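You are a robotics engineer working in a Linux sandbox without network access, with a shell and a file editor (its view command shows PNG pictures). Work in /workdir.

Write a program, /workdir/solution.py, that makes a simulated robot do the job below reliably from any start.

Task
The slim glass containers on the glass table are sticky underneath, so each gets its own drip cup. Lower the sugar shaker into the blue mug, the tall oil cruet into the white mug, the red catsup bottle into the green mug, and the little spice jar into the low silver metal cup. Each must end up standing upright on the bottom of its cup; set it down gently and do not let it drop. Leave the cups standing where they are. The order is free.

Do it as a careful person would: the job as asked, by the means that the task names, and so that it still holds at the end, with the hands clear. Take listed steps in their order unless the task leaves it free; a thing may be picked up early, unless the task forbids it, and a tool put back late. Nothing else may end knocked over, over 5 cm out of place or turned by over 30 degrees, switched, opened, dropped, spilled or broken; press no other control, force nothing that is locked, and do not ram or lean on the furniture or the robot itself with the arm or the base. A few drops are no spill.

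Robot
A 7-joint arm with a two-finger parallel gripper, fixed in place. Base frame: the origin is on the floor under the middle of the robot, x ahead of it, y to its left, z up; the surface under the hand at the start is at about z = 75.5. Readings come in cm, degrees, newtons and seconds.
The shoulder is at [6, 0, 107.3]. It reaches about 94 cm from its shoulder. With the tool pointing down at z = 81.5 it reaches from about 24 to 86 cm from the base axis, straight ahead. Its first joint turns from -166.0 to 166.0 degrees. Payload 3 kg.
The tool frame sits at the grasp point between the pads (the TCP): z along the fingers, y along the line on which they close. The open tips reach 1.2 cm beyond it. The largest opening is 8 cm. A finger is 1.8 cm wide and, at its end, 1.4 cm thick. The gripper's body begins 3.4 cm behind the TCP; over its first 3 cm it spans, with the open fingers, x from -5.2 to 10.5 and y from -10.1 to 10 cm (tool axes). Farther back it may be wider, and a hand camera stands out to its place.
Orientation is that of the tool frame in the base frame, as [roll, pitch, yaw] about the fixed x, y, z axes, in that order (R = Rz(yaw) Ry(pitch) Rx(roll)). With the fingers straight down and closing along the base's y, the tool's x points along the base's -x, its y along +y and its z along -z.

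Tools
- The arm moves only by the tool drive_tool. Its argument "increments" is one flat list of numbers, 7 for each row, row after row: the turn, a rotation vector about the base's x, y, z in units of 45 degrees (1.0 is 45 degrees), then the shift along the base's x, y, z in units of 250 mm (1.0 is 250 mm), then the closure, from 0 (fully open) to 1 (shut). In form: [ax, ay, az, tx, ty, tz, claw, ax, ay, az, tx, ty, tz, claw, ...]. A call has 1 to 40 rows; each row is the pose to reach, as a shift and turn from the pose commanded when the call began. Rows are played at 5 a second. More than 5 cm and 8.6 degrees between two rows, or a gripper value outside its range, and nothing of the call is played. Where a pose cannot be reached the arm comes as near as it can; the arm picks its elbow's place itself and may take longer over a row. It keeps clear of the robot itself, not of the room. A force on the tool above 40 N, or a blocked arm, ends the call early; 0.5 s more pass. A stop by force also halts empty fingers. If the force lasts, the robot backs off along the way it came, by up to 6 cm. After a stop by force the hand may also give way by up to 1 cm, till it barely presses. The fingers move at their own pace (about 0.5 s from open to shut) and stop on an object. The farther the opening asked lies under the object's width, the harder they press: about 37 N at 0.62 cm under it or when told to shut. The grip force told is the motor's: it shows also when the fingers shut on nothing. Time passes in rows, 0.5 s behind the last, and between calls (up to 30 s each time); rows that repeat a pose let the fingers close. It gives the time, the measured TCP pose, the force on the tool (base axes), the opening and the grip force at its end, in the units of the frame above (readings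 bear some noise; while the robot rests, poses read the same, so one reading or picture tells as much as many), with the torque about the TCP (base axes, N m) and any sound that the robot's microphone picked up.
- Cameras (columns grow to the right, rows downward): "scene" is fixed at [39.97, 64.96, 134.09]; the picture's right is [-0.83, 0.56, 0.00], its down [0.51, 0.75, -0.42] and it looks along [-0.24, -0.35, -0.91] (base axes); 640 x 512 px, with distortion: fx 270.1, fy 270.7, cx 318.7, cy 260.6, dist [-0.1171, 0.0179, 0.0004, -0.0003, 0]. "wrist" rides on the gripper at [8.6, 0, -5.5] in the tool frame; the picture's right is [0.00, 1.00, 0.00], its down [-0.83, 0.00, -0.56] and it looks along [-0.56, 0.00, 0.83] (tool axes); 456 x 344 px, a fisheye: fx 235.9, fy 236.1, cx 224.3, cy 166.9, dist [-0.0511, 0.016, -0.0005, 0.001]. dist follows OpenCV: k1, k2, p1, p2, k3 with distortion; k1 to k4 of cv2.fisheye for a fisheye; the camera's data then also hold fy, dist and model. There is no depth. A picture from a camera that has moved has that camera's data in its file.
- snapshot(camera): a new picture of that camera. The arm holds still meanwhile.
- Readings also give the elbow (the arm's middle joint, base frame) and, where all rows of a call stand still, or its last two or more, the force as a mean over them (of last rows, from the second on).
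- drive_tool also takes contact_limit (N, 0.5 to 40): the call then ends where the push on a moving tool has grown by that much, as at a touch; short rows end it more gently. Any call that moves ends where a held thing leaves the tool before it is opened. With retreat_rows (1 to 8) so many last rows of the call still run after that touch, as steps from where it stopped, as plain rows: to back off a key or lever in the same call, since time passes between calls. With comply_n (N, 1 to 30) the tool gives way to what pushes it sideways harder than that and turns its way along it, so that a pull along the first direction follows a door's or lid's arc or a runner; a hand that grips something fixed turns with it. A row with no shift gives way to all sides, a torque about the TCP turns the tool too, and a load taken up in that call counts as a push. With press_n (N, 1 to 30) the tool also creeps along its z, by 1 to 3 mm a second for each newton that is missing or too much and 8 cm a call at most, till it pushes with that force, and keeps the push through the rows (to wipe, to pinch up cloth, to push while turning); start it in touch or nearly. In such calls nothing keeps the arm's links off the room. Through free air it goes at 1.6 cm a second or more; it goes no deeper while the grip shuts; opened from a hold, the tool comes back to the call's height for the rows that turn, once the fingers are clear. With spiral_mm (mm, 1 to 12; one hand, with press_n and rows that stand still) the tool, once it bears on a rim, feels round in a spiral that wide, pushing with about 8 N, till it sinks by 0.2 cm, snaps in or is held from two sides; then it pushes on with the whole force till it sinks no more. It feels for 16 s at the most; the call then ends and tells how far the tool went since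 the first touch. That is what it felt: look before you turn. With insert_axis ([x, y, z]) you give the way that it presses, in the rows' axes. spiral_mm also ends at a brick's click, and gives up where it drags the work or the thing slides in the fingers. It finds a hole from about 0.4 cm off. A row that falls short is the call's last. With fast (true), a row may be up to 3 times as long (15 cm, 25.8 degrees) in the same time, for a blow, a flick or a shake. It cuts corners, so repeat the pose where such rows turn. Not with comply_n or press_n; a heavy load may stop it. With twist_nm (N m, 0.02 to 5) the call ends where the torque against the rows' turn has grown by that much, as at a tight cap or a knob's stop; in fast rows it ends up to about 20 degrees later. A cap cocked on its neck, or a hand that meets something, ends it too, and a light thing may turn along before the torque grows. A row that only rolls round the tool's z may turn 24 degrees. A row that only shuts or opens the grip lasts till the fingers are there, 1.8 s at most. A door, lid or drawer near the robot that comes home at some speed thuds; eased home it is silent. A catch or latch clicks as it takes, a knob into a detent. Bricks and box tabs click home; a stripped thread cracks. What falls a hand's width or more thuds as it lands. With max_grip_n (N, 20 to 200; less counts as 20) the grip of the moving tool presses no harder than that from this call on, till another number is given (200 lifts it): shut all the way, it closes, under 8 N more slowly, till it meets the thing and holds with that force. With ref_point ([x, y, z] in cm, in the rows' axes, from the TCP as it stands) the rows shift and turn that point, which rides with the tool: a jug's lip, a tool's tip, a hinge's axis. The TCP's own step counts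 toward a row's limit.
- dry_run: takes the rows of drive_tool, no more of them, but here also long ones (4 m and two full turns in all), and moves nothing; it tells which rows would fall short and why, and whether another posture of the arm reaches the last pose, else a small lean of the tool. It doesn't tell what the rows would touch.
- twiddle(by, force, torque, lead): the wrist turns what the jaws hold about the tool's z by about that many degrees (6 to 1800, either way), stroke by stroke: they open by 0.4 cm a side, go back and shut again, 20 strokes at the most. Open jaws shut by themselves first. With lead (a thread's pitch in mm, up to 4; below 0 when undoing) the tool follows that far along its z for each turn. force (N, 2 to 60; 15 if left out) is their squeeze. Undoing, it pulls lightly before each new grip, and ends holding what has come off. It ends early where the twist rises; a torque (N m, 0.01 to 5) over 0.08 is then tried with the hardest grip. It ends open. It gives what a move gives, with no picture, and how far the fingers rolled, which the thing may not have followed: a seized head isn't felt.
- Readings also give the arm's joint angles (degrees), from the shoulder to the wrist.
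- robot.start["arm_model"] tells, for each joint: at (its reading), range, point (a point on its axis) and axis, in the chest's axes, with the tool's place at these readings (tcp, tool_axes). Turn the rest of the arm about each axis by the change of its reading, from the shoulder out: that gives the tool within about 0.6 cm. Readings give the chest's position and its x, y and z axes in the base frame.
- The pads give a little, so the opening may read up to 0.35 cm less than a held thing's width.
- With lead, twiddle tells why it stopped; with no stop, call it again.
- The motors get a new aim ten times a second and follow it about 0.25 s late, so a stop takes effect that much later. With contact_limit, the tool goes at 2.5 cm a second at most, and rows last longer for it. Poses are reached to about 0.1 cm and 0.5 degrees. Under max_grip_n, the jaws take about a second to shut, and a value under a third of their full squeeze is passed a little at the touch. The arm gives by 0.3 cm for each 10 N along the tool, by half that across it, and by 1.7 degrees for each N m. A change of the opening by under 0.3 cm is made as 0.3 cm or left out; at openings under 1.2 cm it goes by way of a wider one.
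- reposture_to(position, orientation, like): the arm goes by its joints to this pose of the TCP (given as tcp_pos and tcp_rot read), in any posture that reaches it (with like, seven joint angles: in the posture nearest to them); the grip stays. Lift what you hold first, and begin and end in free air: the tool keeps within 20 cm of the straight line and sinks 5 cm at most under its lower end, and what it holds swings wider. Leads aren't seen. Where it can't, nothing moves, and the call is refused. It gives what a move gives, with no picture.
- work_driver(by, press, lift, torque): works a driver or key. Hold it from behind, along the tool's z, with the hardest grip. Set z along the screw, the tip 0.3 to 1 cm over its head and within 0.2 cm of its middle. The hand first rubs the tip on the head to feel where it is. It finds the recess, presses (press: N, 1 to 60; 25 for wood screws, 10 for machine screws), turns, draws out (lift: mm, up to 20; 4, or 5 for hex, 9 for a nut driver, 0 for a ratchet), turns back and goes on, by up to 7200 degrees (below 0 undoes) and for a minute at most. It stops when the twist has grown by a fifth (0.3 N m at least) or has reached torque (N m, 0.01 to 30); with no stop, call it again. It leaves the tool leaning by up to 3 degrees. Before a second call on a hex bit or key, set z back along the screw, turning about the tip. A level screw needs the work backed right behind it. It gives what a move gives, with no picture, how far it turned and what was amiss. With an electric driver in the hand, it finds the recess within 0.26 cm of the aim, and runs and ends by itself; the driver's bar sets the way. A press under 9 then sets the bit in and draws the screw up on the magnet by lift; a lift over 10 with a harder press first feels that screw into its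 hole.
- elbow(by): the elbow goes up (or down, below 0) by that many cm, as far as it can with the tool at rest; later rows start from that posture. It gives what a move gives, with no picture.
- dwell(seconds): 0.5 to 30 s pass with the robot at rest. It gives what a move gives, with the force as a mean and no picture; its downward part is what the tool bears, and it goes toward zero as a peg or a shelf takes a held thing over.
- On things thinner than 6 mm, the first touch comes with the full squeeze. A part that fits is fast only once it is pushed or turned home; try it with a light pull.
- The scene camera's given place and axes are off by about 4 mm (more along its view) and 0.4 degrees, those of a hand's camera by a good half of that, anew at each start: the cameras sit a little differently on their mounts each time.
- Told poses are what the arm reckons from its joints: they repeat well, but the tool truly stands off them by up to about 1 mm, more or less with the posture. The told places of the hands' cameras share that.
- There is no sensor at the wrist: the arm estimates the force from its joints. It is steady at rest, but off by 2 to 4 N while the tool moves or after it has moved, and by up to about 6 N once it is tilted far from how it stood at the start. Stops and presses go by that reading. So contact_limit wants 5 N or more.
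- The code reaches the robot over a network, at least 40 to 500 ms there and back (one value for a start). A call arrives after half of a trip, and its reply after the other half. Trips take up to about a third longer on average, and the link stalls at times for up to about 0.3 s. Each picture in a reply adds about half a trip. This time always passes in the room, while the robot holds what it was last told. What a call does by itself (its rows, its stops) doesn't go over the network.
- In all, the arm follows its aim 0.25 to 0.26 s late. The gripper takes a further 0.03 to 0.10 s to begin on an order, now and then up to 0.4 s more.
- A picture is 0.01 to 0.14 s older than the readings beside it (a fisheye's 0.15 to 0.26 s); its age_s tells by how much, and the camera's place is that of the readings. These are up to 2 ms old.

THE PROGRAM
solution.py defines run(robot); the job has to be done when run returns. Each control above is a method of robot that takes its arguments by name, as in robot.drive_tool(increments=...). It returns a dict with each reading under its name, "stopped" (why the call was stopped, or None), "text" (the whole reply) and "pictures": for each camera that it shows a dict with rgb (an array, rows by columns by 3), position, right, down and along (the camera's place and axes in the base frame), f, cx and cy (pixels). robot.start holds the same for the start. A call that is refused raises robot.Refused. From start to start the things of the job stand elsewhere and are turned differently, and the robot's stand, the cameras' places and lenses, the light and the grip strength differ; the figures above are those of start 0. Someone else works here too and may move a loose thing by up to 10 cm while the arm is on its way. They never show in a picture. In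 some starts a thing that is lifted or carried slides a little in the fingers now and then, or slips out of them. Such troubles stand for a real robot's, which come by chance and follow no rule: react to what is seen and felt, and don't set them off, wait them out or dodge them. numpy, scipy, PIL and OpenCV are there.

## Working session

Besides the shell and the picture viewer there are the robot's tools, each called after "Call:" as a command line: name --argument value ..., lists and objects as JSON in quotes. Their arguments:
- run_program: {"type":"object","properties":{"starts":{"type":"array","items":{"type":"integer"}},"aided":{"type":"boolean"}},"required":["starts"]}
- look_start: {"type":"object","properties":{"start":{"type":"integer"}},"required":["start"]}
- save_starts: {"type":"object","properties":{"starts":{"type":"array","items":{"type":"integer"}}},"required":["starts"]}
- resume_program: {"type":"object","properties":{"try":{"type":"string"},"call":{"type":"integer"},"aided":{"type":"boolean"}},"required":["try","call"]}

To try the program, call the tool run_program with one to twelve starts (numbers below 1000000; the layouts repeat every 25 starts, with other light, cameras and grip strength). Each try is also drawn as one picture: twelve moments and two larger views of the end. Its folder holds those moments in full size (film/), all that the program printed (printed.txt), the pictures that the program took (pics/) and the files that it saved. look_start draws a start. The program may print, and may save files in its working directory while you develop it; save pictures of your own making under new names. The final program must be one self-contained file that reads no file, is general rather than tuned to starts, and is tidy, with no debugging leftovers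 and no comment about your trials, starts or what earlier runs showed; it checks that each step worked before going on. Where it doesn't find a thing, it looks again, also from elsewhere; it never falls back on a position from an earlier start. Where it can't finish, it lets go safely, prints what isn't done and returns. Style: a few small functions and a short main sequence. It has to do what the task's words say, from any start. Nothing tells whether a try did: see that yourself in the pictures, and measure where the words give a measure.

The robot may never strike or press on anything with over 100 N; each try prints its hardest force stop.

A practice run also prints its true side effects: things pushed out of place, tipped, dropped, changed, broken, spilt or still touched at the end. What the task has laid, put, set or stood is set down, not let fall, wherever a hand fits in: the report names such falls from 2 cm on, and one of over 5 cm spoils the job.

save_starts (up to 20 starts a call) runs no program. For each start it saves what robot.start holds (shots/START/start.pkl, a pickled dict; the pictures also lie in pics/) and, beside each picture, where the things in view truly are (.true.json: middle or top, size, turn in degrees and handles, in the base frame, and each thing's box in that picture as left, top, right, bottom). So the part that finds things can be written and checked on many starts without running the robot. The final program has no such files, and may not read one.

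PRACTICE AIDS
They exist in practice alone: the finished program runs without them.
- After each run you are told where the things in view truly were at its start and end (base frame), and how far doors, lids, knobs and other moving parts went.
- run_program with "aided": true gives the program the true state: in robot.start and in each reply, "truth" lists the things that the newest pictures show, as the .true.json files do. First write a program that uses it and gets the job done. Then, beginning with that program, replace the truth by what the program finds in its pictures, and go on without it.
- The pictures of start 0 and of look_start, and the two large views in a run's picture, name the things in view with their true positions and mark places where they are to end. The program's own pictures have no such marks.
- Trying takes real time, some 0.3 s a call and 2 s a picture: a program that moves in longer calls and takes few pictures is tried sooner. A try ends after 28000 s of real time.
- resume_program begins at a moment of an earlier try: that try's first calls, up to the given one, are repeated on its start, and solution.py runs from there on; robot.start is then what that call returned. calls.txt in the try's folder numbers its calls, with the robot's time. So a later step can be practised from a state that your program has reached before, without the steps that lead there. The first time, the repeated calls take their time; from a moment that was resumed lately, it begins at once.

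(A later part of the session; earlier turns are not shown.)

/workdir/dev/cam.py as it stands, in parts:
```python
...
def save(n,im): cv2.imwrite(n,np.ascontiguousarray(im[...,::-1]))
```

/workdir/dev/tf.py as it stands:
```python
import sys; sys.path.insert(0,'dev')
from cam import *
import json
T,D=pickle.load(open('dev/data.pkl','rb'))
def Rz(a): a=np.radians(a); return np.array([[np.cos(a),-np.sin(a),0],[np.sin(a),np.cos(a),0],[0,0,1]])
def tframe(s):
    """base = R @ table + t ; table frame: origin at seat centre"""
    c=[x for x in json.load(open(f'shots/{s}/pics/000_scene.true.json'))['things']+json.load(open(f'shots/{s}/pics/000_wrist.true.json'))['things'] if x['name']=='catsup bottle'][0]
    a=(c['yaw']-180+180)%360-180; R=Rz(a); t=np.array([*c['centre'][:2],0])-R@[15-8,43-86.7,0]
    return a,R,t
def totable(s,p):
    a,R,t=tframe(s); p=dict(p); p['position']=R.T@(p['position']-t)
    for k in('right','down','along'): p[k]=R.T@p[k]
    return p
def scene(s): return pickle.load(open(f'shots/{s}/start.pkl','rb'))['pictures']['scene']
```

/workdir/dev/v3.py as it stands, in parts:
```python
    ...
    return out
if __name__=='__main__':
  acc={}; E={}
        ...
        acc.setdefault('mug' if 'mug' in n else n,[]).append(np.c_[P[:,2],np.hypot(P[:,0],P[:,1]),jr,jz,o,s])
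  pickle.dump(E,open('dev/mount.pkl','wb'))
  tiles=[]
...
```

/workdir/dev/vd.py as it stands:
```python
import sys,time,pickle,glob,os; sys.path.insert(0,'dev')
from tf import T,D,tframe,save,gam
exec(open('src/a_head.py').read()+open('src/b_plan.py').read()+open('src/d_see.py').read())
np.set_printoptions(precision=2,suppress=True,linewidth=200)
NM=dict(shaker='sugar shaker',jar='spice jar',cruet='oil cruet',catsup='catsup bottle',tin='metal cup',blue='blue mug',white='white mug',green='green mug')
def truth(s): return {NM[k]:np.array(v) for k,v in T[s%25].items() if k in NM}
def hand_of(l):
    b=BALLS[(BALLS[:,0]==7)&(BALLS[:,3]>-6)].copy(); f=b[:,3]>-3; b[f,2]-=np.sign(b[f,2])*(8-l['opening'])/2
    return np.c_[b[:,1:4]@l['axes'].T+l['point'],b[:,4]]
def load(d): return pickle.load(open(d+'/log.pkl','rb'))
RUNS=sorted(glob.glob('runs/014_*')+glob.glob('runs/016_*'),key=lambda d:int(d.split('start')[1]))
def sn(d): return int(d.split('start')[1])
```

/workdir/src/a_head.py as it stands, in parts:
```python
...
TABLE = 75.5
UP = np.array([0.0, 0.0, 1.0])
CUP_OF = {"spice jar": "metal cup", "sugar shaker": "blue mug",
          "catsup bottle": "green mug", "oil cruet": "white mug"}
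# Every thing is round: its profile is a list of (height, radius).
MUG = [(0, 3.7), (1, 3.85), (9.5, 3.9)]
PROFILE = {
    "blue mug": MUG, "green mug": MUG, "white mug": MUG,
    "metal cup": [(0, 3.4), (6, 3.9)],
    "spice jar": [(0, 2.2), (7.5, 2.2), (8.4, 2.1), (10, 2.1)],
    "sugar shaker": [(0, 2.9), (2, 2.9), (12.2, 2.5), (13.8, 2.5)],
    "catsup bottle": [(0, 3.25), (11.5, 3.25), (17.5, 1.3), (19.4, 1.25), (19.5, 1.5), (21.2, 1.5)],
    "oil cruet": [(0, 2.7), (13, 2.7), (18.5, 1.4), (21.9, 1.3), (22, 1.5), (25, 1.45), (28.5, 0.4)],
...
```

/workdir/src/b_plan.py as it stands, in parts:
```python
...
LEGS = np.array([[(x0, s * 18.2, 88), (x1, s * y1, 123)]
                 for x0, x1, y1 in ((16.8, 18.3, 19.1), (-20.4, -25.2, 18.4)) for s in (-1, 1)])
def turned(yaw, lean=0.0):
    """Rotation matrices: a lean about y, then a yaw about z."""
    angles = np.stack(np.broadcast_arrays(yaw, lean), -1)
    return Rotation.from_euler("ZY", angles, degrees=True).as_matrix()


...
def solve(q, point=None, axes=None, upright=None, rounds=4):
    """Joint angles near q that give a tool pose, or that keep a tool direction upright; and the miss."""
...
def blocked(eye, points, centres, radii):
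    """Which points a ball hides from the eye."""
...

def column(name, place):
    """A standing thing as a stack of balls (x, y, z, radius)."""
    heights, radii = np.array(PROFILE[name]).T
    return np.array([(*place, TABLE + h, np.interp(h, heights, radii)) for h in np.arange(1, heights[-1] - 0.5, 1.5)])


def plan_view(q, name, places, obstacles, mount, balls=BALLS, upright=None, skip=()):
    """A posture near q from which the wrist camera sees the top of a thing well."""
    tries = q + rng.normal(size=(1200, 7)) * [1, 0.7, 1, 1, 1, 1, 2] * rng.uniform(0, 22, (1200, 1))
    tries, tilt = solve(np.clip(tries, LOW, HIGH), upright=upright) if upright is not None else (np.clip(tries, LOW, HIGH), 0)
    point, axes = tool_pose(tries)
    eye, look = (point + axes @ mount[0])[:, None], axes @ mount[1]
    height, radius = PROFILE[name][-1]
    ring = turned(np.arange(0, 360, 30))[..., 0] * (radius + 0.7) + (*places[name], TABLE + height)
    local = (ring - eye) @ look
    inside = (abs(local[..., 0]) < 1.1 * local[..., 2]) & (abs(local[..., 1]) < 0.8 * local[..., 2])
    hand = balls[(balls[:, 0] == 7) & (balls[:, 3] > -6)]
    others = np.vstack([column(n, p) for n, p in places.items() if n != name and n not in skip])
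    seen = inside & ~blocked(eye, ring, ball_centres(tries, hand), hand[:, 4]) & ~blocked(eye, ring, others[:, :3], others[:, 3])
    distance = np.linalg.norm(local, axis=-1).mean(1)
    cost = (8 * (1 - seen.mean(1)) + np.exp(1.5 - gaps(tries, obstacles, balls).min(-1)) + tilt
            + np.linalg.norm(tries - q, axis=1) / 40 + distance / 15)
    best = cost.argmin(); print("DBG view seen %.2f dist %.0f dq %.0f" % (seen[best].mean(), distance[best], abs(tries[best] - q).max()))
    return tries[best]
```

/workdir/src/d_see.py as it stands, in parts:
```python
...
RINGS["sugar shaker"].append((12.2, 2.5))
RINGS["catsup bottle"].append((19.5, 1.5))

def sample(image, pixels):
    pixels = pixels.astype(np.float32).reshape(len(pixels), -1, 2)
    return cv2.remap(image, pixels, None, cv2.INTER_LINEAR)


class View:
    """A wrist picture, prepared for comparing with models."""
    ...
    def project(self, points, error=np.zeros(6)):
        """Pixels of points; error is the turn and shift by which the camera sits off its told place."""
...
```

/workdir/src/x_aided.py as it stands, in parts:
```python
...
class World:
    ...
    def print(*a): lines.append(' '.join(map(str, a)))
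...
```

```bash
cd /workdir; cat > dev/c2.py <<'EOF'
import sys; sys.path.insert(0,'dev')
from vd import *
def colours(views, points):
    """Mean log colour of points over the views that show them."""
    pixels = [view.project(points) for view in views]
    clear = np.array([sample(view.edges, p)[..., 2:] for view, p in zip(views, pixels)]) + 1e-4
    return (clear * [sample(view.colour, p) for view, p in zip(views, pixels)]).sum(0) / clear.sum(0)
def find_chair(views,rad=1.0):
    grid = np.stack(np.meshgrid(np.arange(-60.0, 150), np.arange(-60.0, 150), 80.7), -1)[:, :, 0]
    ground = colours(views, grid)[..., 2].astype(np.float32)
    patch = grid[36:85, 36:85]
    matches = []
    for yaw in range(0, 180, 2):
        beyond = (abs(patch @ turned(yaw))[..., :2] - (16, 17.75)).max(-1)
        seat = np.interp(beyond, [-0.5, 0.5, 2.5, 3.5], [0.6, 1, 1, 0]).astype(np.float32)
        _, score, _, corner = cv2.minMaxLoc(cv2.matchTemplate(ground, seat, cv2.TM_CCOEFF_NORMED))
        matches.append((score, *np.subtract(corner, 36), yaw))
    score, *rough = max(matches)
    near = np.arange(-3, 3.1, 0.5)
    poses = rough + np.array(list(itertools.product(near, near, [*near[::2], *near[::2] + 180])))
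    legs = np.linspace(LEGS[:, 0], LEGS[:, 1], 12).reshape(-1, 3)
    points = legs @ turned(poses[:, 2]).swapaxes(1, 2) + poses[:, None] * [1, 1, 0]
    dark = 0
    for view in views:
        aside = np.cross(points - view.eye, UP)
        aside *= rad / np.linalg.norm(aside, axis=-1, keepdims=True)
        left, middle, right = (colours([view], points + side * aside).mean(-1) for side in (-1, 0, 1))
        dark += (np.clip(np.minimum(left, right) - middle, -0.2, 0.4)*sample(view.edges,view.project(points))[...,2]).mean(1)
    k=dark.argmax(); other=dark[abs(poses[:,2]-poses[k,2])>30].max()
    return poses[k], score, rough, (dark[k],other)
if __name__=='__main__':
  for d in RUNS:
    V=[View(l['pic'],hand_of(l)) for l in load(d) if l['tag']=='survey']; t0=time.time()
    p,sc,rough,m=find_chair(V,1.6); a,R,t=tframe(sn(d)%25); t=t+R@[0,.8,0]
    print(sn(d),'%.2f'%sc,(np.array(rough[:2])-t[:2])@R[:2,:2],(rough[2]-a+90)%180-90,'|',(p[:2]-t[:2])@R[:2,:2],(p[2]-a+180)%360-180,np.array(m),'%.1fs'%(time.time()-t0))
EOF
python dev/c2.py
```

```text
0 0.72 [-1.  -2.5] 0.0 | [-0.5  0. ] 0.0 [0.87 0.13] 0.8s
1 0.74 [-0.71 -1.3 ] 1.0 | [-0.    0.12] 0.0 [0.96 0.42] 0.7s
2 0.77 [-1.  -0.5] 0.0 | [0. 0.] -1.0 [0.89 0.32] 0.7s
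3 0.69 [-1.  -1.5] 0.0 | [0. 0.] 0.0 [0.78 0.26] 0.7s
4 0.70 [ 0.14 -0.73] -1.0 | [ 0.85 -0.02] -1.0 [0.83 0.35] 0.7s
5 0.70 [-1.  -1.5] 0.0 | [0. 0.] 0.0 [0.73 0.29] 0.7s
6 0.74 [-0.42 -1.3 ] 1.0 | [ 0.28 -0.59] -1.0 [0.75 0.44] 0.7s
7 0.67 [ 1.  -1.5] 0.0 | [ 0.5 -0. ] -1.0 [0.74 0.12] 0.8s
8 0.75 [-0.71 -1.3 ] 1.0 | [-0.    0.12] -1.0 [0.76 0.36] 0.7s
9 0.70 [-1.  -0.5] 0.0 | [0.  0.5] -1.0 [0.76 0.29] 0.7s
10 0.70 [-1.  -1.5] 0.0 | [0. 0.] 0.0 [0.75 0.33] 0.7s
11 0.71 [-0.  -1.5] 0.0 | [0.  0.5] -1.0 [0.58 0.27] 0.7s
37 0.67 [-0.  -1.5] 0.0 | [0. 0.] -1.0 [0.89 0.19] 0.8s
38 0.71 [ 0.  -1.5] 0.0 | [-0.5  0. ] 0.0 [0.83 0.19] 0.7s
39 0.72 [-1.  -0.5] 0.0 | [0. 0.] -1.0 [0.94 0.37] 0.8s
40 0.75 [-0.   -0.59] 1.0 | [0.35 0.47] 0.0 [0.96 0.33] 0.7s
41 0.70 [-1.  -1.5] 0.0 | [-0.5  0. ] 0.0 [0.81 0.28] 0.7s
42 0.70 [-1.  -1.5] 0.0 | [0. 0.] 0.0 [0.74 0.31] 0.7s
43 0.73 [-0.64 -1.37] 1.0 | [0.07 0.05] 0.0 [0.87 0.31] 0.6s
44 0.76 [ 0.07 -2.07] 1.0 | [0.07 0.05] 0.0 [0.89 0.18] 0.7s
45 0.67 [ 0.  -1.5] 0.0 | [0.5 0. ] 0.0 [0.63 0.14] 0.7s
46 0.69 [ 1.  -1.5] 0.0 | [0.  0.5] -1.0 [0.74 0.27] 0.7s
47 0.71 [-1.  -1.5] 0.0 | [ 0.  -0.5] 0.0 [0.82 0.33] 0.7s
48 0.73 [ 0.92 -1.37] 1.0 | [0.21 0.05] 0.0 [0.74 0.34] 0.7s
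```

```bash
cd /workdir; python - <<'EOF'
import re
s=open('src/a_head.py').read()
s=s.replace('MUG = [(0, 3.7), (1, 3.85), (9.5, 3.9)]','MUG = [(0, 3.8), (1, 3.95), (9.2, 4.0), (9.55, 3.9)]')
s=s.replace('[(0, 3.4), (6, 3.9)]','[(0, 3.5), (6, 3.95)]').replace('[(0, 2.9), (2, 2.9), (12.2, 2.5), (13.8, 2.5)]','[(0, 3.0), (2, 3.0), (11, 2.65), (12.2, 2.5), (13.8, 2.5)]')
s=s.replace('[(0, 3.25), (11.5, 3.25), (17.5, 1.3), (19.4, 1.25), (19.5, 1.5), (21.2, 1.5)]','[(0, 3.3), (11.7, 3.3), (17.5, 1.25), (19.4, 1.2), (19.5, 1.45), (21.2, 1.45)]')
open('src/a_head.py','w').write(s)
s=open('src/d_see.py').read()
s=s.replace("(19.5, 1.5))","(19.5, 1.45))")
open('src/d_see.py','w').write(s)
EOF
cat > dev/k1.py <<'EOF'
import sys; sys.path.insert(0,'dev')
from vd import *
BAND={'blue mug':(1,8),'green mug':(1,8),'white mug':(1,8),'metal cup':(1,5),'spice jar':(1,7),'sugar shaker':(1,9),'catsup bottle':(8,16),'oil cruet':(1,12)}
def tint(view,name,feet):
    hs=np.linspace(*BAND[name],5); r=np.interp(hs,*np.array(PROFILE[name]).T)
    az=np.arctan2(*(view.eye-feet)[:,1::-1].T)[:,None,None]+np.radians([-50,-25,0,25,50])[:,None]
    P=feet[:,None,None]+np.stack(np.broadcast_arrays(r*np.cos(az),r*np.sin(az),hs),-1); px=view.project(P)
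    L=np.linalg.norm(px[:,2,0]-px[:,2,-1],axis=-1)*(np.hypot(*(view.eye-feet)[:,:2].T)>5)
    w=sample(view.edges,px)[...,2]*L[:,None]+1e-6
    return (sample(view.colour,px)*w[...,None]).sum(1),w.sum(1)
if __name__=='__main__':
  A={};B={};ref=[]
  for d in RUNS:
    L=load(d); V=[View(l['pic'],hand_of(l)) for l in L if l['tag']=='survey']; P=L[0]['places']
    ref.append(np.mean([v.colour[325:340,170:290].mean((0,1)) for v in V],0))
    f=lambda c:np.array([c[0]-c[1],c[2]-c[1],c[1]])
    for n in P:
        c,w=map(sum,zip(*[tint(v,n,np.r_[P[n],TABLE][None]) for v in V])); A.setdefault(n,[]).append(f(c[0]/w))
    for l in L:
        k=l['tag'].split()[0]
        if k in('back','near','vantage'):
            n=l['tag'].split(' ',1)[1]; n=CUP_OF[n] if k=='vantage' else n
            c,w=tint(View(l['pic'],hand_of(l)),n,np.r_[P[n],TABLE][None])
            if w>50: B.setdefault(n,[]).append(f(c[0]/w))
  ref=np.array([f(r) for r in ref]); print('ref',ref.mean(0),ref.std(0))
  for n in A: a=np.array(A[n]); b=np.array(B.get(n,[[0,0,0]])); print(f'{n:14s}',a.mean(0),a.std(0),(a-ref).std(0),a.min(0),a.max(0),'| single',len(b),b.mean(0),b.std(0))
EOF
python dev/k1.py
```

```text
ref [ 0.01 -0.01  5.24] [0.1  0.04 0.16]
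sugar shaker   [-0.04 -0.04  5.  ] [0.09 0.05 0.09] [0.03 0.02 0.17] [-0.44 -0.11  4.79] [0.03 0.18 5.14] | single 33 [-0.05 -0.03  5.08] [0.11 0.05 0.12]
blue mug       [-0.18  0.15  4.52] [0.08 0.05 0.12] [0.04 0.03 0.2 ] [-0.53  0.05  4.22] [-0.1   0.35  4.71] | single 16 [-0.07  0.04  5.14] [0.11 0.07 0.23]
spice jar      [ 0.51 -0.18  4.26] [0.14 0.06 0.13] [0.09 0.03 0.18] [ 0.09 -0.29  3.92] [ 0.76 -0.02  4.45] | single 11 [ 0.14 -0.06  5.13] [0.19 0.08 0.26]
metal cup      [-0.02 -0.08  4.44] [0.08 0.05 0.16] [0.04 0.03 0.23] [-0.39 -0.15  4.04] [0.04 0.14 4.8 ] | single 16 [-0.02 -0.07  4.64] [0.04 0.02 0.21]
oil cruet      [ 0.06 -0.16  4.46] [0.09 0.05 0.09] [0.04 0.03 0.19] [-0.33 -0.24  4.28] [0.16 0.05 4.61] | single 46 [ 0.   -0.09  4.68] [0.09 0.06 0.21]
white mug      [-0.01 -0.06  4.99] [0.09 0.05 0.1 ] [0.03 0.02 0.15] [-0.42 -0.12  4.81] [0.05 0.16 5.19] | single 22 [-0.02 -0.05  5.02] [0.09 0.05 0.17]
catsup bottle  [ 0.68 -0.09  4.07] [0.1  0.05 0.09] [0.07 0.03 0.19] [ 0.33 -0.14  3.85] [0.81 0.11 4.24] | single 38 [ 0.45 -0.06  4.61] [0.23 0.07 0.22]
green mug      [-0.11 -0.19  4.52] [0.12 0.06 0.1 ] [0.1  0.04 0.19] [-0.46 -0.27  4.26] [0.22 0.06 4.68] | single 18 [-0.1  -0.1   4.92] [0.12 0.07 0.26]
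```

```bash
cd /workdir; cat > src/d_see.py <<'EOF'


# ---------------------------------------------------------------- pictures and models

# Circles on each thing that show as edges: (height, radius).
RINGS = {name: [profile[0], profile[-1]] for name, profile in PROFILE.items()}
for cup in CUP_OF.values():
    RINGS[cup].append((PROFILE[cup][-1][0], 3.6))
RINGS["spice jar"].append((8.3, 2.1))
RINGS["sugar shaker"].append((12.2, 2.5))
RINGS["catsup bottle"].append((19.5, 1.45))
# The colour of each thing's side, as in View.colour: red over green, blue over green, green.
TINT = {"blue mug": (-0.22, 0.2, 4.45), "green mug": (-0.18, -0.2, 4.5), "white mug": (0, -0.05, 5.05),
        "metal cup": (0, -0.07, 4.4), "spice jar": (0.65, -0.2, 4.2), "sugar shaker": (-0.03, -0.03, 5.0),
        "catsup bottle": (0.8, -0.08, 3.9), "oil cruet": (0.06, -0.16, 4.4)}


def square(half, step):
    """Level offsets on a square grid."""
    ticks = np.arange(-half, half + step / 2, step)
    return np.array(list(itertools.product(ticks, ticks, [0])))


def sample(image, pixels):
    pixels = pixels.astype(np.float32).reshape(len(pixels), -1, 2)
    return cv2.remap(image, pixels, None, cv2.INTER_LINEAR)


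class View:
    """A wrist picture, prepared for comparing with models. The hand is masked, and serves as white."""

    def __init__(self, picture, hand):
        self.picture = picture
        self.correct(np.zeros(6))
        rgb = cv2.GaussianBlur(picture["rgb"].astype(np.float32), (0, 0), 0.7)
        white = rgb[-18:-4, 170:-170].mean((0, 1))
        logs = np.log(rgb * white[1] / white + 25)
        self.colour = np.dstack([logs[..., 0] - logs[..., 1], logs[..., 2] - logs[..., 1], logs[..., 1]])
        self.tone = np.sqrt(rgb + 10)
        mask = np.zeros(rgb.shape[:2], np.float32)
        cv2.circle(mask, (round(picture["cx"]), round(picture["cy"])), round(1.06 * picture["f"]), 1, -1)
        mask[:2] = mask[-2:] = mask[:, :2] = mask[:, -2:] = 0
        for ball in hand:
            size = picture["f"] * np.arcsin(min(ball[3] / np.linalg.norm(ball[:3] - self.eye), 1))
            cv2.circle(mask, self.project(ball[:3]).astype(int).tolist(), round(size), 0, -1)
        gx, gy = (cv2.Scharr(logs, -1, *order) / 32 for order in ((1, 0), (0, 1)))
        xx, yy, xy = (gx * gx).mean(-1), (gy * gy).mean(-1), (gx * gy).mean(-1)
        # An edge's direction as a doubled angle, of length near 1 where the edge is clear; then the mask.
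        power = xx + yy + 0.03 ** 2
        self.edges = np.dstack([mask * (xx - yy) / power, mask * 2 * xy / power, mask])
        self.soft_edges = cv2.GaussianBlur(self.edges, (0, 0), 1.0)

    def correct(self, error):
        """Allow for the turn and the shift by which the camera sits off its told place."""
        told = np.array([self.picture[key] for key in ("right", "down", "along")]).T
        self.axes = told @ Rotation.from_rotvec(error[:3], degrees=True).as_matrix()
        self.eye = self.picture["position"] + told @ error[3:]

    def project(self, points):
        x, y, z = np.moveaxis(((points - self.eye) @ self.axes).astype(np.float32), -1, 0)
        aside = np.sqrt(x * x + y * y) + 1e-9
        angle = np.arctan2(aside, z)
        scale = angle * np.polyval(np.float32([*self.picture["dist"][::-1], 1]), np.minimum(angle, 1.6) ** 2) / aside
        return np.stack([x * scale * self.picture["f"] + self.picture["cx"],
                         y * scale * self.picture["fy"] + self.picture["cy"]], -1)

    def clear(self, pixels):
        return sample(self.edges, pixels)[..., 2]


def outline(name, eye, feet, axis=UP, count=20):
    """The edges that an eye sees of a thing with its foot at any of these places: points on them,
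    steps along them, and which of the points the thing does not hide itself."""
    heights, radii = np.array(PROFILE[name]).T
    frame = Rotation.from_rotvec(np.cross(UP, axis)).as_matrix()
    x, y, z = ((eye - feet) @ frame).T
    eyes, which = np.unique(np.round(np.hypot(x, y)) + 0.01 + 1j * np.round(z), return_inverse=True)
    distance, level = eyes.real[:, None], eyes.imag[:, None] + 0.01
    cuts = np.linspace(0, heights[-1], count * 3 // 4)
    h, dh, dr = (cuts[1:] + cuts[:-1]) / 2, np.diff(cuts), np.diff(np.interp(cuts, heights, radii))
    r = np.interp(h, heights, radii)
    cos = (r + dr / dh * (level - h)) / distance
    around = np.arange(count) * 2 * np.pi / count
    parts = [(h, r, side * np.arccos(np.clip(cos, -1, 1)), dh, dr, 0, abs(cos) < 1) for side in (-1, 1)]
    parts += [(*ring, around + 0 * level, 0, 0, around[1] * ring[1], True) for ring in RINGS[name]]
    h, r, angle, dh, dr, arc, shown = map(np.hstack, zip(*(np.broadcast_arrays(*part) for part in parts)))
    spot, step = r * np.exp(1j * angle), (dr + 1j * arc) * np.exp(1j * angle)
    for cut in cuts[1:]:
        part = (cut - h) / (level - h)
        shown &= (part < 0.005) | (abs(spot + part * (distance - spot)) > np.interp(cut, heights, radii) - 0.06)
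    facing = np.exp(1j * np.arctan2(y, x))[:, None]
    points, steps = (np.stack([flat.real, flat.imag, tall[which]], -1) @ frame.T
                     for flat, tall in ((spot[which] * facing, h), (step[which] * facing, dh)))
    return feet[:, None] + points, steps, shown[which]


def likeness(views, name, feet, axis=UP, screens=None, soft=False):
    """For each place of a thing's foot: the share of its outline that the pictures bear out, and
    the outline's length in them. Screens are balls that may hide it."""
    found = length = 0
    for view in views:
        points, steps, shown = outline(name, view.eye, feet, axis)
        if screens is not None:
            shown &= ~blocked(view.eye, points, screens[:, :3], screens[:, 3])
        pixels = view.project(points)
        du, dv = np.moveaxis(view.project(points + 0.1 * steps) - pixels, -1, 0) * 10
        size = np.hypot(du, dv) + 1e-6
        cos, sin, clear = np.moveaxis(sample(view.soft_edges if soft else view.edges, pixels), -1, 0)
        found += ((cos * (dv * dv - du * du) - sin * 2 * du * dv) / size * shown).sum(-1)
        length += (size * clear * shown).sum(-1)
    return found / (length + 60), length


def tinted(views, name, feet):
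    """For each place of a thing's foot: the share of its side that has its colour in the pictures."""
    heights, radii = np.array(PROFILE[name]).T
    h = heights[-1] * np.linspace(0.15, 0.7, 4)
    found = area = 0
    for view in views:
        x, y, _ = (view.eye - feet).T
        angle = np.arctan2(y, x)[:, None, None] + np.radians([-50, -20, 20, 50])[:, None]
        r = np.interp(h, heights, radii)
        pixels = view.project(feet[:, None, None] + np.stack(np.broadcast_arrays(r * np.cos(angle), r * np.sin(angle), h), -1))
        weight = view.clear(pixels) * np.linalg.norm(pixels[:, 1, :1] - pixels[:, 1, -1:], axis=-1)
        off = (sample(view.colour, pixels) - TINT[name]) / (0.08 + 0.3 * abs(TINT[name][0]), 0.1, 0.4)
        found += (weight * np.exp(-(off ** 2).sum(-1) / 2)).sum(-1)
        area += weight.sum(-1)
    return found / (area + 100)


def peaks(scores, feet, count):
    """The best of some places, each apart from the better ones."""
    best = []
    for _ in range(count):
        best.append(feet[scores.argmax()])
        scores = np.where(np.linalg.norm(feet - best[-1], axis=1) < 2.5, -1, scores)
    return np.array(best)


def search(views, name, feet, screens=None, count=8):
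    """The places, from those on a grid, where the pictures may show a thing; and their scores."""
    rough = likeness(views, name, feet, soft=True)[0] + 0.3 * tinted(views, name, feet)
    near = peaks(rough, feet, count)[:, None] + square(0.8, 0.2)
    scores = likeness(views, name, near.reshape(-1, 3), screens=screens)[0].reshape(count, -1)
    best = near[np.arange(count), scores.argmax(1)]
    return best, scores.max(1), tinted(views, name, best)
EOF
cat > dev/g1.py <<'EOF'
import sys; sys.path.insert(0,'dev')
from vd import *
from multiprocessing import Pool
cv2.setNumThreads(1)
G=square(100,1.)+(6,0,TABLE); r=np.hypot(G[:,0]-6,G[:,1]); az=np.degrees(np.arctan2(G[:,1],G[:,0]-6)); G=G[(r>20)&(r<100)&(az>-25)&(az<115)]
def job(d):
    L=load(d); V=[View(l['pic'],hand_of(l)) for l in L if l['tag']=='survey']; P=L[0]['places']; t0=time.time(); out={}; line=f'{sn(d):2d}'
    for n in PROFILE:
        b,s,c=search(V,n,G); out[n]=b,s,c; e=np.hypot(*(b[:,:2]-P[n]).T); ok=e<1.5; t=s+.5*c
        k=np.where(ok,t,-1).argmax(); j=np.where(~ok,t,-1).argmax(); near=min(P,key=lambda m:np.hypot(*(P[m]-b[j,:2])))
        line+=f'|{n[:3]} '+(f'{s[k]*100:.0f}+{c[k]*100:.0f}' if ok.any() else 'NONE')+f' {s[j]*100:.0f}+{c[j]*100:.0f}'+(near[0] if np.hypot(*(P[near]-b[j,:2]))<6 else '_')
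    print(line,'%.0fs'%(time.time()-t0),flush=True); return sn(d),(out,P)
if __name__=='__main__':
    with Pool(2) as p: pickle.dump(dict(p.map(job,RUNS,1)),open('/tmp/g1.pkl','wb'))
EOF
OMP_NUM_THREADS=1 OPENBLAS_NUM_THREADS=1 python dev/g1.py
```

```text
 1|blu 66+42 77+0w|gre 66+55 77+4w|whi 77+67 66+7b|met 49+51 48+20w|spi 45+27 40+0s|sug 68+76 23+53w|cat 50+28 27+9_|oil 53+66 28+44o 12s
 0|blu 65+32 66+0w|gre 47+42 66+4w|whi 66+72 65+16b|met 42+51 41+20w|spi 33+36 34+17c|sug 56+76 21+64w|cat 58+31 38+1s|oil 51+62 37+57o 12s
 3|blu 47+22 64+1w|gre 47+49 64+9w|whi 64+59 47+19b|met 51+49 45+26w|spi 26+30 30+6o|sug 51+75 19+56w|cat 54+29 22+25c|oil 46+58 29+51o 11s
 2|blu 51+27 67+1w|gre 59+38 67+6w|whi 67+71 59+13g|met 44+46 47+35w|spi 37+34 30+17c|sug 49+71 28+70s|cat 46+34 41+1s|oil 45+55 26+50o 11s
 5|blu 66+35 74+1w|gre 47+29 74+6w|whi 74+70 66+17b|met 60+58 47+30w|spi 43+23 31+13c|sug 65+81 39+25o|cat 58+33 40+1s|oil 64+62 38+27s 11s
 4|blu 57+43 65+1w|gre 36+46 65+5w|whi 65+67 57+7b|met 48+41 45+25w|spi 36+30 26+13c|sug 52+68 22+63w|cat 41+35 24+27c|oil 40+55 36+31s 11s
 6|blu 63+41 70+0w|gre 53+52 70+12w|whi 70+61 63+7b|met 51+49 48+48w|spi 48+33 14+50_|sug 66+74 18+57w|cat 51+45 23+40c|oil 55+64 46+38s 10s
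 7|blu 60+51 75+0w|gre 41+47 75+8w|whi 75+71 60+3b|met 45+54 50+41w|spi 45+36 30+16c|sug 63+78 16+53w|cat 53+62 25+58c|oil 53+74 25+56o 11s
 8|blu 60+47 68+1w|gre 49+50 68+8w|whi 68+62 60+4b|met 50+54 50+43w|spi 30+27 29+23c|sug 55+81 20+49_|cat 50+40 37+1s|oil 48+67 24+56o 11s
 9|blu 62+41 70+0w|gre 51+51 70+6w|whi 70+63 62+10b|met 47+49 49+23w|spi 42+32 32+8c|sug 59+82 21+55w|cat 63+29 35+1s|oil 61+59 44+23s 11s
10|blu 64+35 71+1w|gre 54+44 71+10w|whi 71+63 64+15b|met 53+54 49+40w|spi 41+28 28+11c|sug 66+78 16+55w|cat 51+16 34+1s|oil 43+51 43+34s 10s
11|blu 57+41 68+0w|gre 45+47 68+7w|whi 68+72 57+8b|met 52+53 54+25w|spi 36+37 33+21c|sug 62+75 19+53w|cat 52+55 26+50c|oil 46+64 43+23s 11s
37|blu 59+34 69+0w|gre 56+52 69+7w|whi 69+68 59+7b|met 47+56 47+29w|spi 36+30 38+0s|sug 60+76 16+61w|cat 51+43 23+41c|oil 46+65 41+29s 10s
38|blu 66+29 72+0w|gre 56+46 72+7w|whi 72+68 66+26b|met 56+50 45+32w|spi 44+26 38+6o|sug 67+72 36+23o|cat 62+29 39+0s|oil 62+58 42+28s 10s
39|blu 59+39 63+0w|gre 53+48 63+10w|whi 63+51 59+8b|met 50+47 45+19w|spi 34+33 34+5o|sug 60+73 18+58_|cat 51+26 39+0s|oil 52+51 45+23s 10s
40|blu 63+25 73+1w|gre 50+41 73+6w|whi 73+68 63+16b|met 55+51 54+29w|spi 44+34 24+16_|sug 58+84 21+59w|cat 49+29 35+1s|oil 42+59 39+25s 11s
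41|blu 67+33 79+1w|gre 57+43 79+6w|whi 79+73 67+17b|met 51+51 55+26w|spi 42+34 35+6o|sug 65+78 40+25o|cat 55+32 44+0s|oil 64+60 44+22s 12s
42|blu 61+38 65+1w|gre 45+34 65+9w|whi 65+68 61+8b|met 58+54 46+26w|spi 37+33 30+17c|sug 57+80 15+60w|cat 55+33 26+23c|oil 51+58 32+48o 10s
44|blu 60+28 79+6w|gre 55+28 79+2w|whi 79+40 60+13b|met 55+27 53+10w|spi 45+29 37+1o|sug 64+52 25+34w|cat 57+28 39+0s|oil 58+34 43+9s 12s
43|blu 63+46 66+1w|gre 53+53 66+8w|whi 66+63 63+5b|met 55+54 43+30w|spi 41+29 29+17c|sug 61+78 17+55w|cat 57+47 18+35c|oil 51+63 33+24s 14s
45|blu 66+45 74+0w|gre 60+46 74+5w|whi 74+67 60+18g|met 54+53 48+21w|spi 50+30 30+21c|sug 63+77 18+53w|cat 54+29 22+24c|oil 63+61 28+55o 13s
46|blu 62+51 74+0w|gre 49+52 74+7w|whi 74+69 62+4b|met 54+46 45+33w|spi 36+32 30+24c|sug 58+72 19+62s|cat 47+54 19+53c|oil 46+60 36+34s 14s
47|blu 70+36 74+1w|gre 56+52 74+8w|whi 74+71 70+13b|met 47+59 51+40w|spi 46+39 35+7o|sug 61+81 19+63w|cat 61+37 21+31c|oil 59+60 35+54o 13s
48|blu 68+34 71+1w|gre 62+49 71+8w|whi 71+65 68+9b|met 39+46 44+36w|spi 36+28 33+5o|sug 66+80 12+61w|cat 48+46 16+39c|oil 52+69 26+55o 13s
```

```bash
cd /workdir; cat > dev/g2.py <<'EOF'
import sys; sys.path.insert(0,'dev')
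from vd import *
rows=[]
for d in [RUNS[3],RUNS[8],RUNS[20]]:
    L=load(d); P=L[0]['places']; n='spice jar'; ims=[]
    for l in L:
        if l['tag']=='survey' or l['tag'] in('back '+n,'near '+n,'lifted '+n,'placed '+n):
            v=View(l['pic'],hand_of(l)); f=np.r_[l['places'][n],l['truth'] and TABLE+(12-3.5 if 'lift' in l['tag'] else .4 if 'plac' in l['tag'] else 0)]; c=v.project(f+5*UP); h=int(236*8/np.linalg.norm(f+5*UP-v.eye))
            im=cv2.getRectSubPix(gam(l['pic']['rgb']),(2*h,2*h),tuple(map(float,c.clip(0,[455,343])))); ims.append(cv2.resize(im,(160,160),interpolation=cv2.INTER_CUBIC))
    rows.append(np.hstack(ims))
save('dev/o.png',np.vstack(rows))
EOF
python dev/g2.py
```

```text
(no output)
```

View /workdir/dev/o.png

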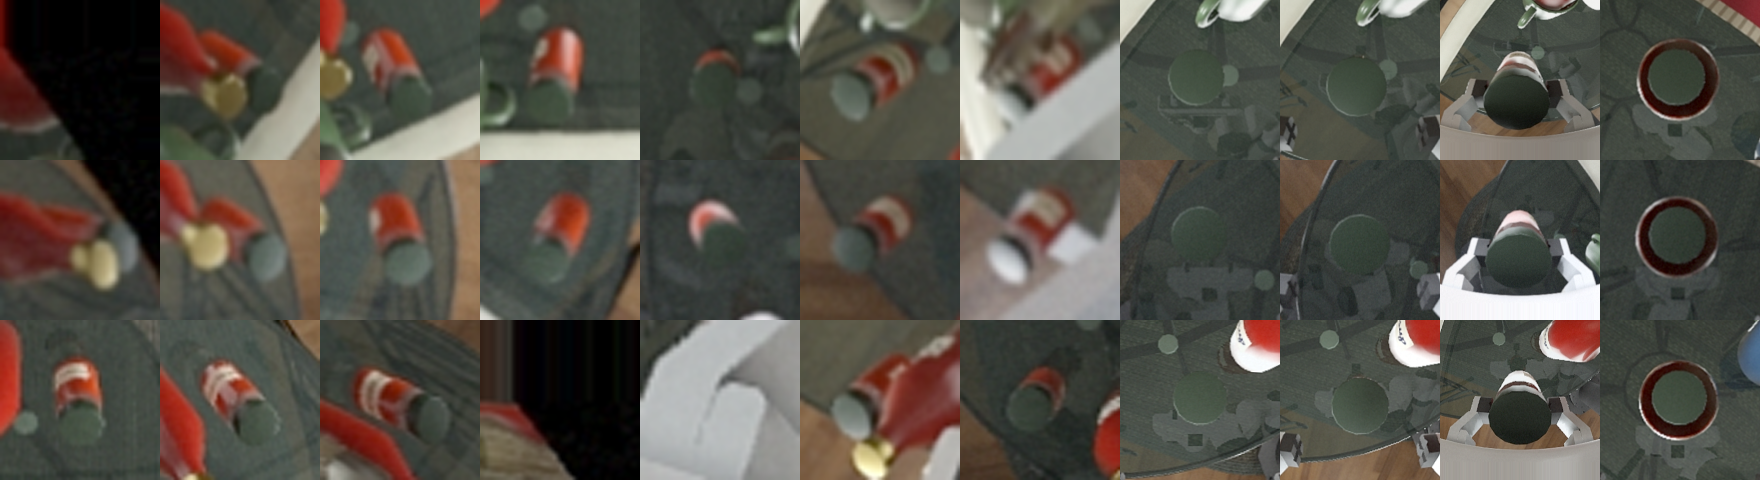

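```bash
cd /workdir; cat > src/e_fit.py <<'EOF'


def edge_marks(view, name, pose, screens):
    """Edges of the picture near a thing's outline. For each point of the outline: how it shifts across
    the outline with the camera's error and the thing's pose, its weight, and the edges' offsets and strengths."""
    points, steps, shown = (part[0] for part in outline(name, view.eye, pose[None, :3], pose[3:], 40))
    pixels = view.project(points)
    shown &= (view.clear(pixels[None])[0] > 0.99) & ~blocked(view.eye, points, screens[:, :3], screens[:, 3])
    along = (view.project(points + 0.1 * steps) - pixels) * 10
    length = np.linalg.norm(along, axis=1) + 1e-6
    across = along[:, ::-1] * [1, -1] / length[:, None]
    slope = ((view.project(points[:, None] + 0.05 * np.eye(3)) - pixels[:, None]) * across[:, None]).sum(-1) / 0.05
    by_error = np.hstack([np.radians(np.cross(slope, points - view.eye)) @ view.axes, -slope @ view.axes])
    by_pose = np.hstack([slope, slope * ((points - pose[:3]) @ pose[3:])[:, None]])
    ticks = np.arange(-6, 6.1, 0.5)
    tones = sample(view.tone, pixels[:, None] + ticks[:, None] * across[:, None])
    contrast = np.linalg.norm(tones[:, 2:] - tones[:, :-2], axis=-1)
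    before, at, after = contrast[:, :-2], contrast[:, 1:-1], contrast[:, 2:]
    peak = (at > before) & (at >= after)
    offsets = ticks[2:-2] + 0.25 * peak * (after - before) / np.where(peak, 2 * at - before - after, 1)
    return by_error, by_pose, np.minimum(length, 4) * shown, offsets, peak * at ** 2 / (at ** 2 + 0.35 ** 2)


class Estimate:
    """The wrist camera's error and each thing's pose (its foot and its axis), with their covariance."""

    def __init__(self):
        self.state = np.zeros(6 + 6 * len(PROFILE))
        self.cov = np.diag(np.r_[np.full(6, 0.2 ** 2), np.zeros(6 * len(PROFILE))])
        self.span = {name: slice(6 + 6 * i, 12 + 6 * i) for i, name in enumerate(PROFILE)}
        self.pose = {name: self.state[span] for name, span in self.span.items()}

    places = property(lambda self: {name: pose[:2].copy() for name, pose in self.pose.items()})

    def put(self, name, foot, spread=0.4):
        self.pose[name][:] = *foot, *UP
        self.cov[self.span[name]] = self.cov[:, self.span[name]] = 0
        self.doubt(name, spread * np.eye(6)[:2])

    def doubt(self, name, changes):
        """Allow that a thing's pose may have changed by about each of these."""
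        self.cov[self.span[name], self.span[name]] += changes.T @ changes

    def move(self, name, turn, shift):
        """Move a thing rigidly."""
        change = np.eye(len(self.state))
        change[self.span[name], self.span[name]] = np.kron(np.eye(2), turn)
        self.state[:] = change @ self.state
        self.pose[name][:3] += shift
        self.cov = change @ self.cov @ change.T

    def screens(self, *skip):
        return np.vstack([column(name, pose) for name, pose in self.pose.items() if name not in skip])

    def refine(self, sightings):
        """Fit the estimate to the edges in some (view, name) pairs."""
        prior, unit = self.state.copy(), np.eye(len(self.state))
        for widths in ((3, 3, 2, 2, 1.4, 1.4, 1, 1), (1.4, 1, 0.8, 0.8, 0.8)):
            parts = []
            for view, name in sightings:
                view.correct(self.state[:6])
                by_error, by_pose, *rest = edge_marks(view, name, self.pose[name], self.screens(name))
                parts.append((by_error @ unit[:6] + by_pose @ unit[self.span[name]], *rest))
            jacobian, lengths, offsets, strengths = map(np.concatenate, zip(*parts))
            step = 0 * prior
            for width in widths:
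                pull = strengths * np.exp(-((offsets - (jacobian @ step)[:, None]) / width) ** 2 / 2)
                weighted = jacobian.T * lengths / (pull.sum(1) + 0.3) / NOISE ** 2
                gain = np.linalg.inv(unit + self.cov @ (weighted * pull.sum(1)) @ jacobian)
                step = gain @ (self.cov @ weighted @ (pull * offsets).sum(1) + prior - self.state)
            self.state += step
        self.cov = gain @ self.cov
        for view, _ in sightings:
            view.correct(self.state[:6])
NOISE=4
EOF
python - <<'EOF'
s=open('src/b_plan.py').read()
a=s.index('def column'); b=s.index('def plan_view')
s=s[:a]+'''def column(name, pose):
    """A thing as a stack of balls (x, y, z, radius) that lie within it."""
    heights, radii = np.array(PROFILE[name]).T
    h = np.linspace(1, heights[-1] - radii[-1] / 2, int(heights[-1] / 1.6))
    return np.column_stack([pose[:3] + h[:, None] * pose[3:], np.interp(h, heights, radii)])


'''+s[b:]
open('src/b_plan.py','w').write(s)
EOF
sed -i "s#open('src/d_see.py').read())#open('src/d_see.py').read()+open('src/e_fit.py').read())#" dev/vd.py
cat > dev/r1.py <<'EOF'
# replay: survey fit, then close views; errors against truth
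import sys; sys.path.insert(0,'dev')
from vd import *
import vd
from multiprocessing import Pool
cv2.setNumThreads(1)
G1=pickle.load(open('/tmp/g1.pkl','rb'))
def assign(out):
    C=sorted([(s*(c+.25),n,*b) for n in out for b,s,c in zip(*out[n])],reverse=True); got={}; 
    for sc,n,*b in C:
        if n not in got and all(np.linalg.norm(np.subtract(b,o))>PROFILE[n][0][1]+PROFILE[m][0][1]-.5 for m,(o,_) in got.items()): got[n]=np.array(b),sc
    alt={n:max([sc for sc,m,*b in C if m==n and np.linalg.norm(b-got[n][0])>2 and all(np.linalg.norm(b-o)>PROFILE[n][0][1]+PROFILE[k][0][1]-.5 for k,(o,_) in got.items() if k!=n)],default=0) for n in got}
    return got,alt
def job(d):
    L=load(d); V=[View(l['pic'],hand_of(l)) for l in L if l['tag']=='survey']; out,P=G1[sn(d)]; got,alt=assign(out); E=Estimate(); R=[]
    for n in got: E.put(n,got[n][0]); R.append(('score',n,np.array([got[n][1],alt[n],got[n][1]/(alt[n]+1e-3)])))
    E.refine([(v,n) for v in V for n in PROFILE]); e0=E.state[:6].copy()
    for n in P: R.append(('survey',n,E.pose[n][:2]-P[n]))
    done=set()
    for l in L:
        k,*n=l['tag'].split(' ',1)
        if k=='lifted': done.add(n[0]); E.put(n[0],[0,-100,0])
        if k in('back','near','vantage'):
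            n=CUP_OF[n[0]] if k=='vantage' else n[0]; v=View(l['pic'],hand_of(l))
            E.doubt(n,.08*np.eye(6)[:2]); E.refine([(v,n)]); R.append((k,n,E.pose[n][:2]-P[n]))
            R.append((k+'_like',n,np.ravel(likeness([v],n,E.pose[n][None,:3],screens=E.screens(n)))))
    R.append(('err0','',e0)); R.append(('derr','',E.state[:6]-e0))
    return R
if __name__=='__main__':
    with Pool(2) as p: RR=p.map(job,RUNS,1)
    A={}
    for R in RR:
        for k,n,e in R: A.setdefault(k,{}).setdefault(n,[]).append(e)
    for k in A:
        if k in('survey','back','near','vantage'): print(f'{k:8s}',' | '.join('%s %.2f %.2f'%(n[:5],np.sqrt((np.array(a)**2).sum(1).mean()),np.linalg.norm(a,axis=1).max()) for n,a in A[k].items()))
        elif 'err' in k: print(k,np.mean(A[k][''],0),np.std(A[k][''],0))
        else: print(k,' | '.join('%s %s %s'%(n[:5],np.min(a,0),np.median(a,0)[:1]) for n,a in A[k].items()))
EOF
export OMP_NUM_THREADS=1 OPENBLAS_NUM_THREADS=1; time python dev/r1.py
```

```text
score white [0.48 0.09 2.98] [0.64] | sugar [0.47 0.08 3.71] [0.62] | oil c [0.32 0.12 1.47] [0.44] | blue  [0.22 0.   2.44] [0.39] | catsu [0.21 0.06 1.91] [0.32] | green [0.25 0.   2.12] [0.37] | metal [0.28 0.   1.88] [0.38] | spice [0.14 0.   1.5 ] [0.22]
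survey   sugar 0.14 0.25 | blue  0.16 0.34 | spice 0.16 0.33 | metal 0.31 0.62 | oil c 0.12 0.23 | white 0.25 0.46 | catsu 0.15 0.25 | green 0.16 0.33
back     spice 0.11 0.20 | oil c 0.11 0.20 | sugar 0.11 0.28 | catsu 0.08 0.13
back_like spice [  0.26 188.39] [0.41] | oil c [  0.45 544.28] [0.58] | sugar [  0.55 224.65] [0.64] | catsu [  0.34 127.75] [0.61]
near     spice 0.09 0.18 | oil c 0.15 0.24 | sugar 0.12 0.29 | catsu 0.09 0.21
near_like spice [  0.34 309.56] [0.51] | oil c [  0.41 611.5 ] [0.56] | sugar [  0.46 308.38] [0.61] | catsu [  0.34 182.53] [0.62]
vantage  metal 0.20 0.52 | white 0.24 0.39 | blue  0.14 0.35 | green 0.15 0.31
vantage_like metal [  0.51 420.15] [0.78] | white [0. 0.] [0.63] | blue  [  0.56 370.25] [0.68] | green [  0.52 311.68] [0.62]
err0 [0.01 0.08 0.02 0.1  0.04 0.22] [0.11 0.11 0.17 0.12 0.09 0.2 ]
derr [-0.04  0.04 -0.   -0.04 -0.04 -0.03] [0.05 0.03 0.02 0.03 0.05 0.03]
real	0m10.222s
user	0m18.547s
sys	0m1.026s
```

```bash
cd /workdir; cat > dev/f1.py <<'EOF'
# fit the profiles with the true places
import sys; sys.path.insert(0,'dev')
from vd import *
cv2.setNumThreads(2)
KIND=lambda n:'blue mug' if 'mug' in n else n
kinds=sorted({KIND(n) for n in PROFILE}); idx={}; N=0
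for k in kinds: idx[k]=N; N+=len(PROFILE[k])+2*len(RINGS[k])
DATA=[]
for d in RUNS:
    L=load(d); its=[]; P=L[0]['places']; gone=set()
    for l in L:
        k,*n=l['tag'].split(' ',1)
        if k=='lifted': gone|={n[0]}
        if k=='placed': gone|={CUP_OF[n[0]]}
        if k in('survey','back','near','vantage'):
            v=View(l['pic'],hand_of(l)); del v.colour,v.soft_edges
            cols={m:column(m,np.r_[l['places'][m],TABLE+(12 if m==l['held'] else 0),UP]) for m in P}
            its+=[(v,m,np.r_[P[m],TABLE,UP],np.vstack([c for o,c in cols.items() if o!=m])) for m in P if m not in gone]
    DATA.append(its)
err=np.zeros((len(RUNS),6)); dil=0
for it in range(4):
    H=np.zeros((N+6*len(RUNS),)*2); b=np.zeros(len(H)); sup=np.zeros(N); cnt=np.zeros(N)
    for ri,its in enumerate(DATA):
        Js,Ls,Os,Ss=[],[],[],[]
        for v,n,pose,scr in its:
            v.correct(err[ri]); be,bp,Ln,o,s=edge_marks(v,n,pose,scr)
            if Ln.sum()<20: continue
            pts=outline(n,v.eye,pose[None,:3],UP,40)[0][0]-pose[:3]; rad=pts*[1,1,0]/np.hypot(*pts[:,:2].T)[:,None]; jr=(bp[:,:3]*rad).sum(1); jz=bp[:,2]
            k=KIND(n); J=np.zeros((len(pts),N+6)); J[:,N:]=be; ns=58; hs=np.array(PROFILE[k])[:,0]; nk=len(hs)
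            for j in range(nk): J[:ns,idx[k]+j]=jr[:ns]*np.interp(pts[:ns,2],hs,np.eye(nk)[j])
            for j in range(len(RINGS[k])): sl=slice(ns+40*j,ns+40*j+40); J[sl,idx[k]+nk+2*j]=jz[sl]; J[sl,idx[k]+nk+2*j+1]=jr[sl]
            m=Ln>0; Js.append(J[m]);Ls.append(Ln[m]);Os.append(o[m]);Ss.append(s[m])
        J,Ln,o,s=map(np.concatenate,(Js,Ls,Os,Ss)); dd=np.zeros(6); Je=J[:,N:]
        for w in ((2,1.4,1,1,.8,.8) if it==0 else (.8,.8)):
            p=s*np.exp(-.5*((o-(Je@dd)[:,None])/w)**2); W=Ln/(p.sum(1)+.3)/16; dd=np.linalg.solve((Je.T*W*p.sum(1))@Je+25*np.eye(6),(Je.T*W)@(p*o).sum(1)-25*err[ri])
        ii=np.r_[:N,N+6*ri:N+6*ri+6]; H[np.ix_(ii,ii)]+=(J.T*W*p.sum(1))@J; b[ii]+=(J.T*W)@(p*o).sum(1)
        sup+=(abs(J[:,:N]).T>0)@(Ln*p.sum(1).clip(0,1)); cnt+=(abs(J[:,:N]).T>0)@Ln
    H+=np.diag(np.r_[np.full(N,100.),np.full(6*len(RUNS),25.)]); b[N:]-=25*err.ravel(); x=np.linalg.solve(H,b); err+=x[N:].reshape(-1,6); x[:N]*=1.4
    for k in kinds:
        nk=len(PROFILE[k]); y=x[idx[k]:]
        pr=[(h,round(float(r+y[j]),2)) for j,(h,r) in enumerate(PROFILE[k])]; rg=[(round(float(h+y[nk+2*j]),2),round(float(r+y[nk+2*j+1]),2)) for j,(h,r) in enumerate(RINGS[k])]
        for n in PROFILE:
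            if KIND(n)==k: PROFILE[n],RINGS[n]=pr,rg
        if it==3: print(k,pr,rg,(sup/cnt)[idx[k]:idx[k]+nk],(sup/cnt)[idx[k]+nk:idx[k]+nk+2*len(rg):2])
    print(err.mean(0),err.std(0),abs(x[:N]).max())
pickle.dump(dict(zip(map(sn,RUNS),err)),open('dev/mount.pkl','wb'))
EOF
time python dev/f1.py
```

```text
[-0.05  0.12  0.03  0.02  0.02  0.08] [0.15 0.13 0.15 0.09 0.06 0.19] 0.2758711473938067
[-0.07  0.13  0.02  0.03  0.02  0.07] [0.15 0.13 0.15 0.11 0.07 0.21] 0.16654302823000341
[-0.08  0.13  0.01  0.03  0.02  0.05] [0.15 0.13 0.16 0.12 0.08 0.22] 0.1376075070252126
blue mug [(0, 3.44), (1, 3.99), (9.2, 4.13), (9.55, 4.05)] [(0.14, 3.57), (9.79, 3.86), (9.66, 3.71)] [0.69 0.7  0.7  0.65] [0.73 0.64 0.63]
catsup bottle [(0, 3.29), (11.7, 3.36), (17.5, 1.31), (19.4, 1.21), (19.5, 1.44), (21.2, 1.43)] [(0.47, 3.3), (21.24, 1.42), (19.65, 1.41)] [0.64 0.6  0.55 0.59 0.69 0.69] [0.67 0.72 0.65]
metal cup [(0, 3.55), (6, 4.06)] [(0.28, 3.21), (6.23, 3.94), (6.09, 3.61)] [0.56 0.56] [0.47 0.67 0.73]
oil cruet [(0, 2.63), (13, 2.74), (18.5, 1.3), (21.9, 1.45), (22, 1.49), (25, 1.52), (28.5, 0.42)] [(0.14, 2.62), (28.54, 0.41)] [0.64 0.59 0.52 0.61 0.6  0.61 0.61] [0.7  0.61]
spice jar [(0, 2.25), (7.5, 2.23), (8.4, 2.14), (10, 2.16)] [(0.24, 2.21), (10.05, 2.1), (8.5, 2.14)] [0.66 0.65 0.56 0.58] [0.7  0.55 0.64]
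sugar shaker [(0, 3.1), (2, 3.1), (11, 2.73), (12.2, 2.52), (13.8, 2.51)] [(0.06, 2.89), (13.88, 2.46), (12.55, 2.52)] [0.83 0.82 0.8  0.71 0.72] [0.8  0.71 0.64]
[-0.08  0.13  0.    0.03  0.03  0.04] [0.15 0.13 0.16 0.12 0.09 0.22] 0.1284321785323319
real	0m49.253s
user	0m54.822s
sys	0m4.982s
```

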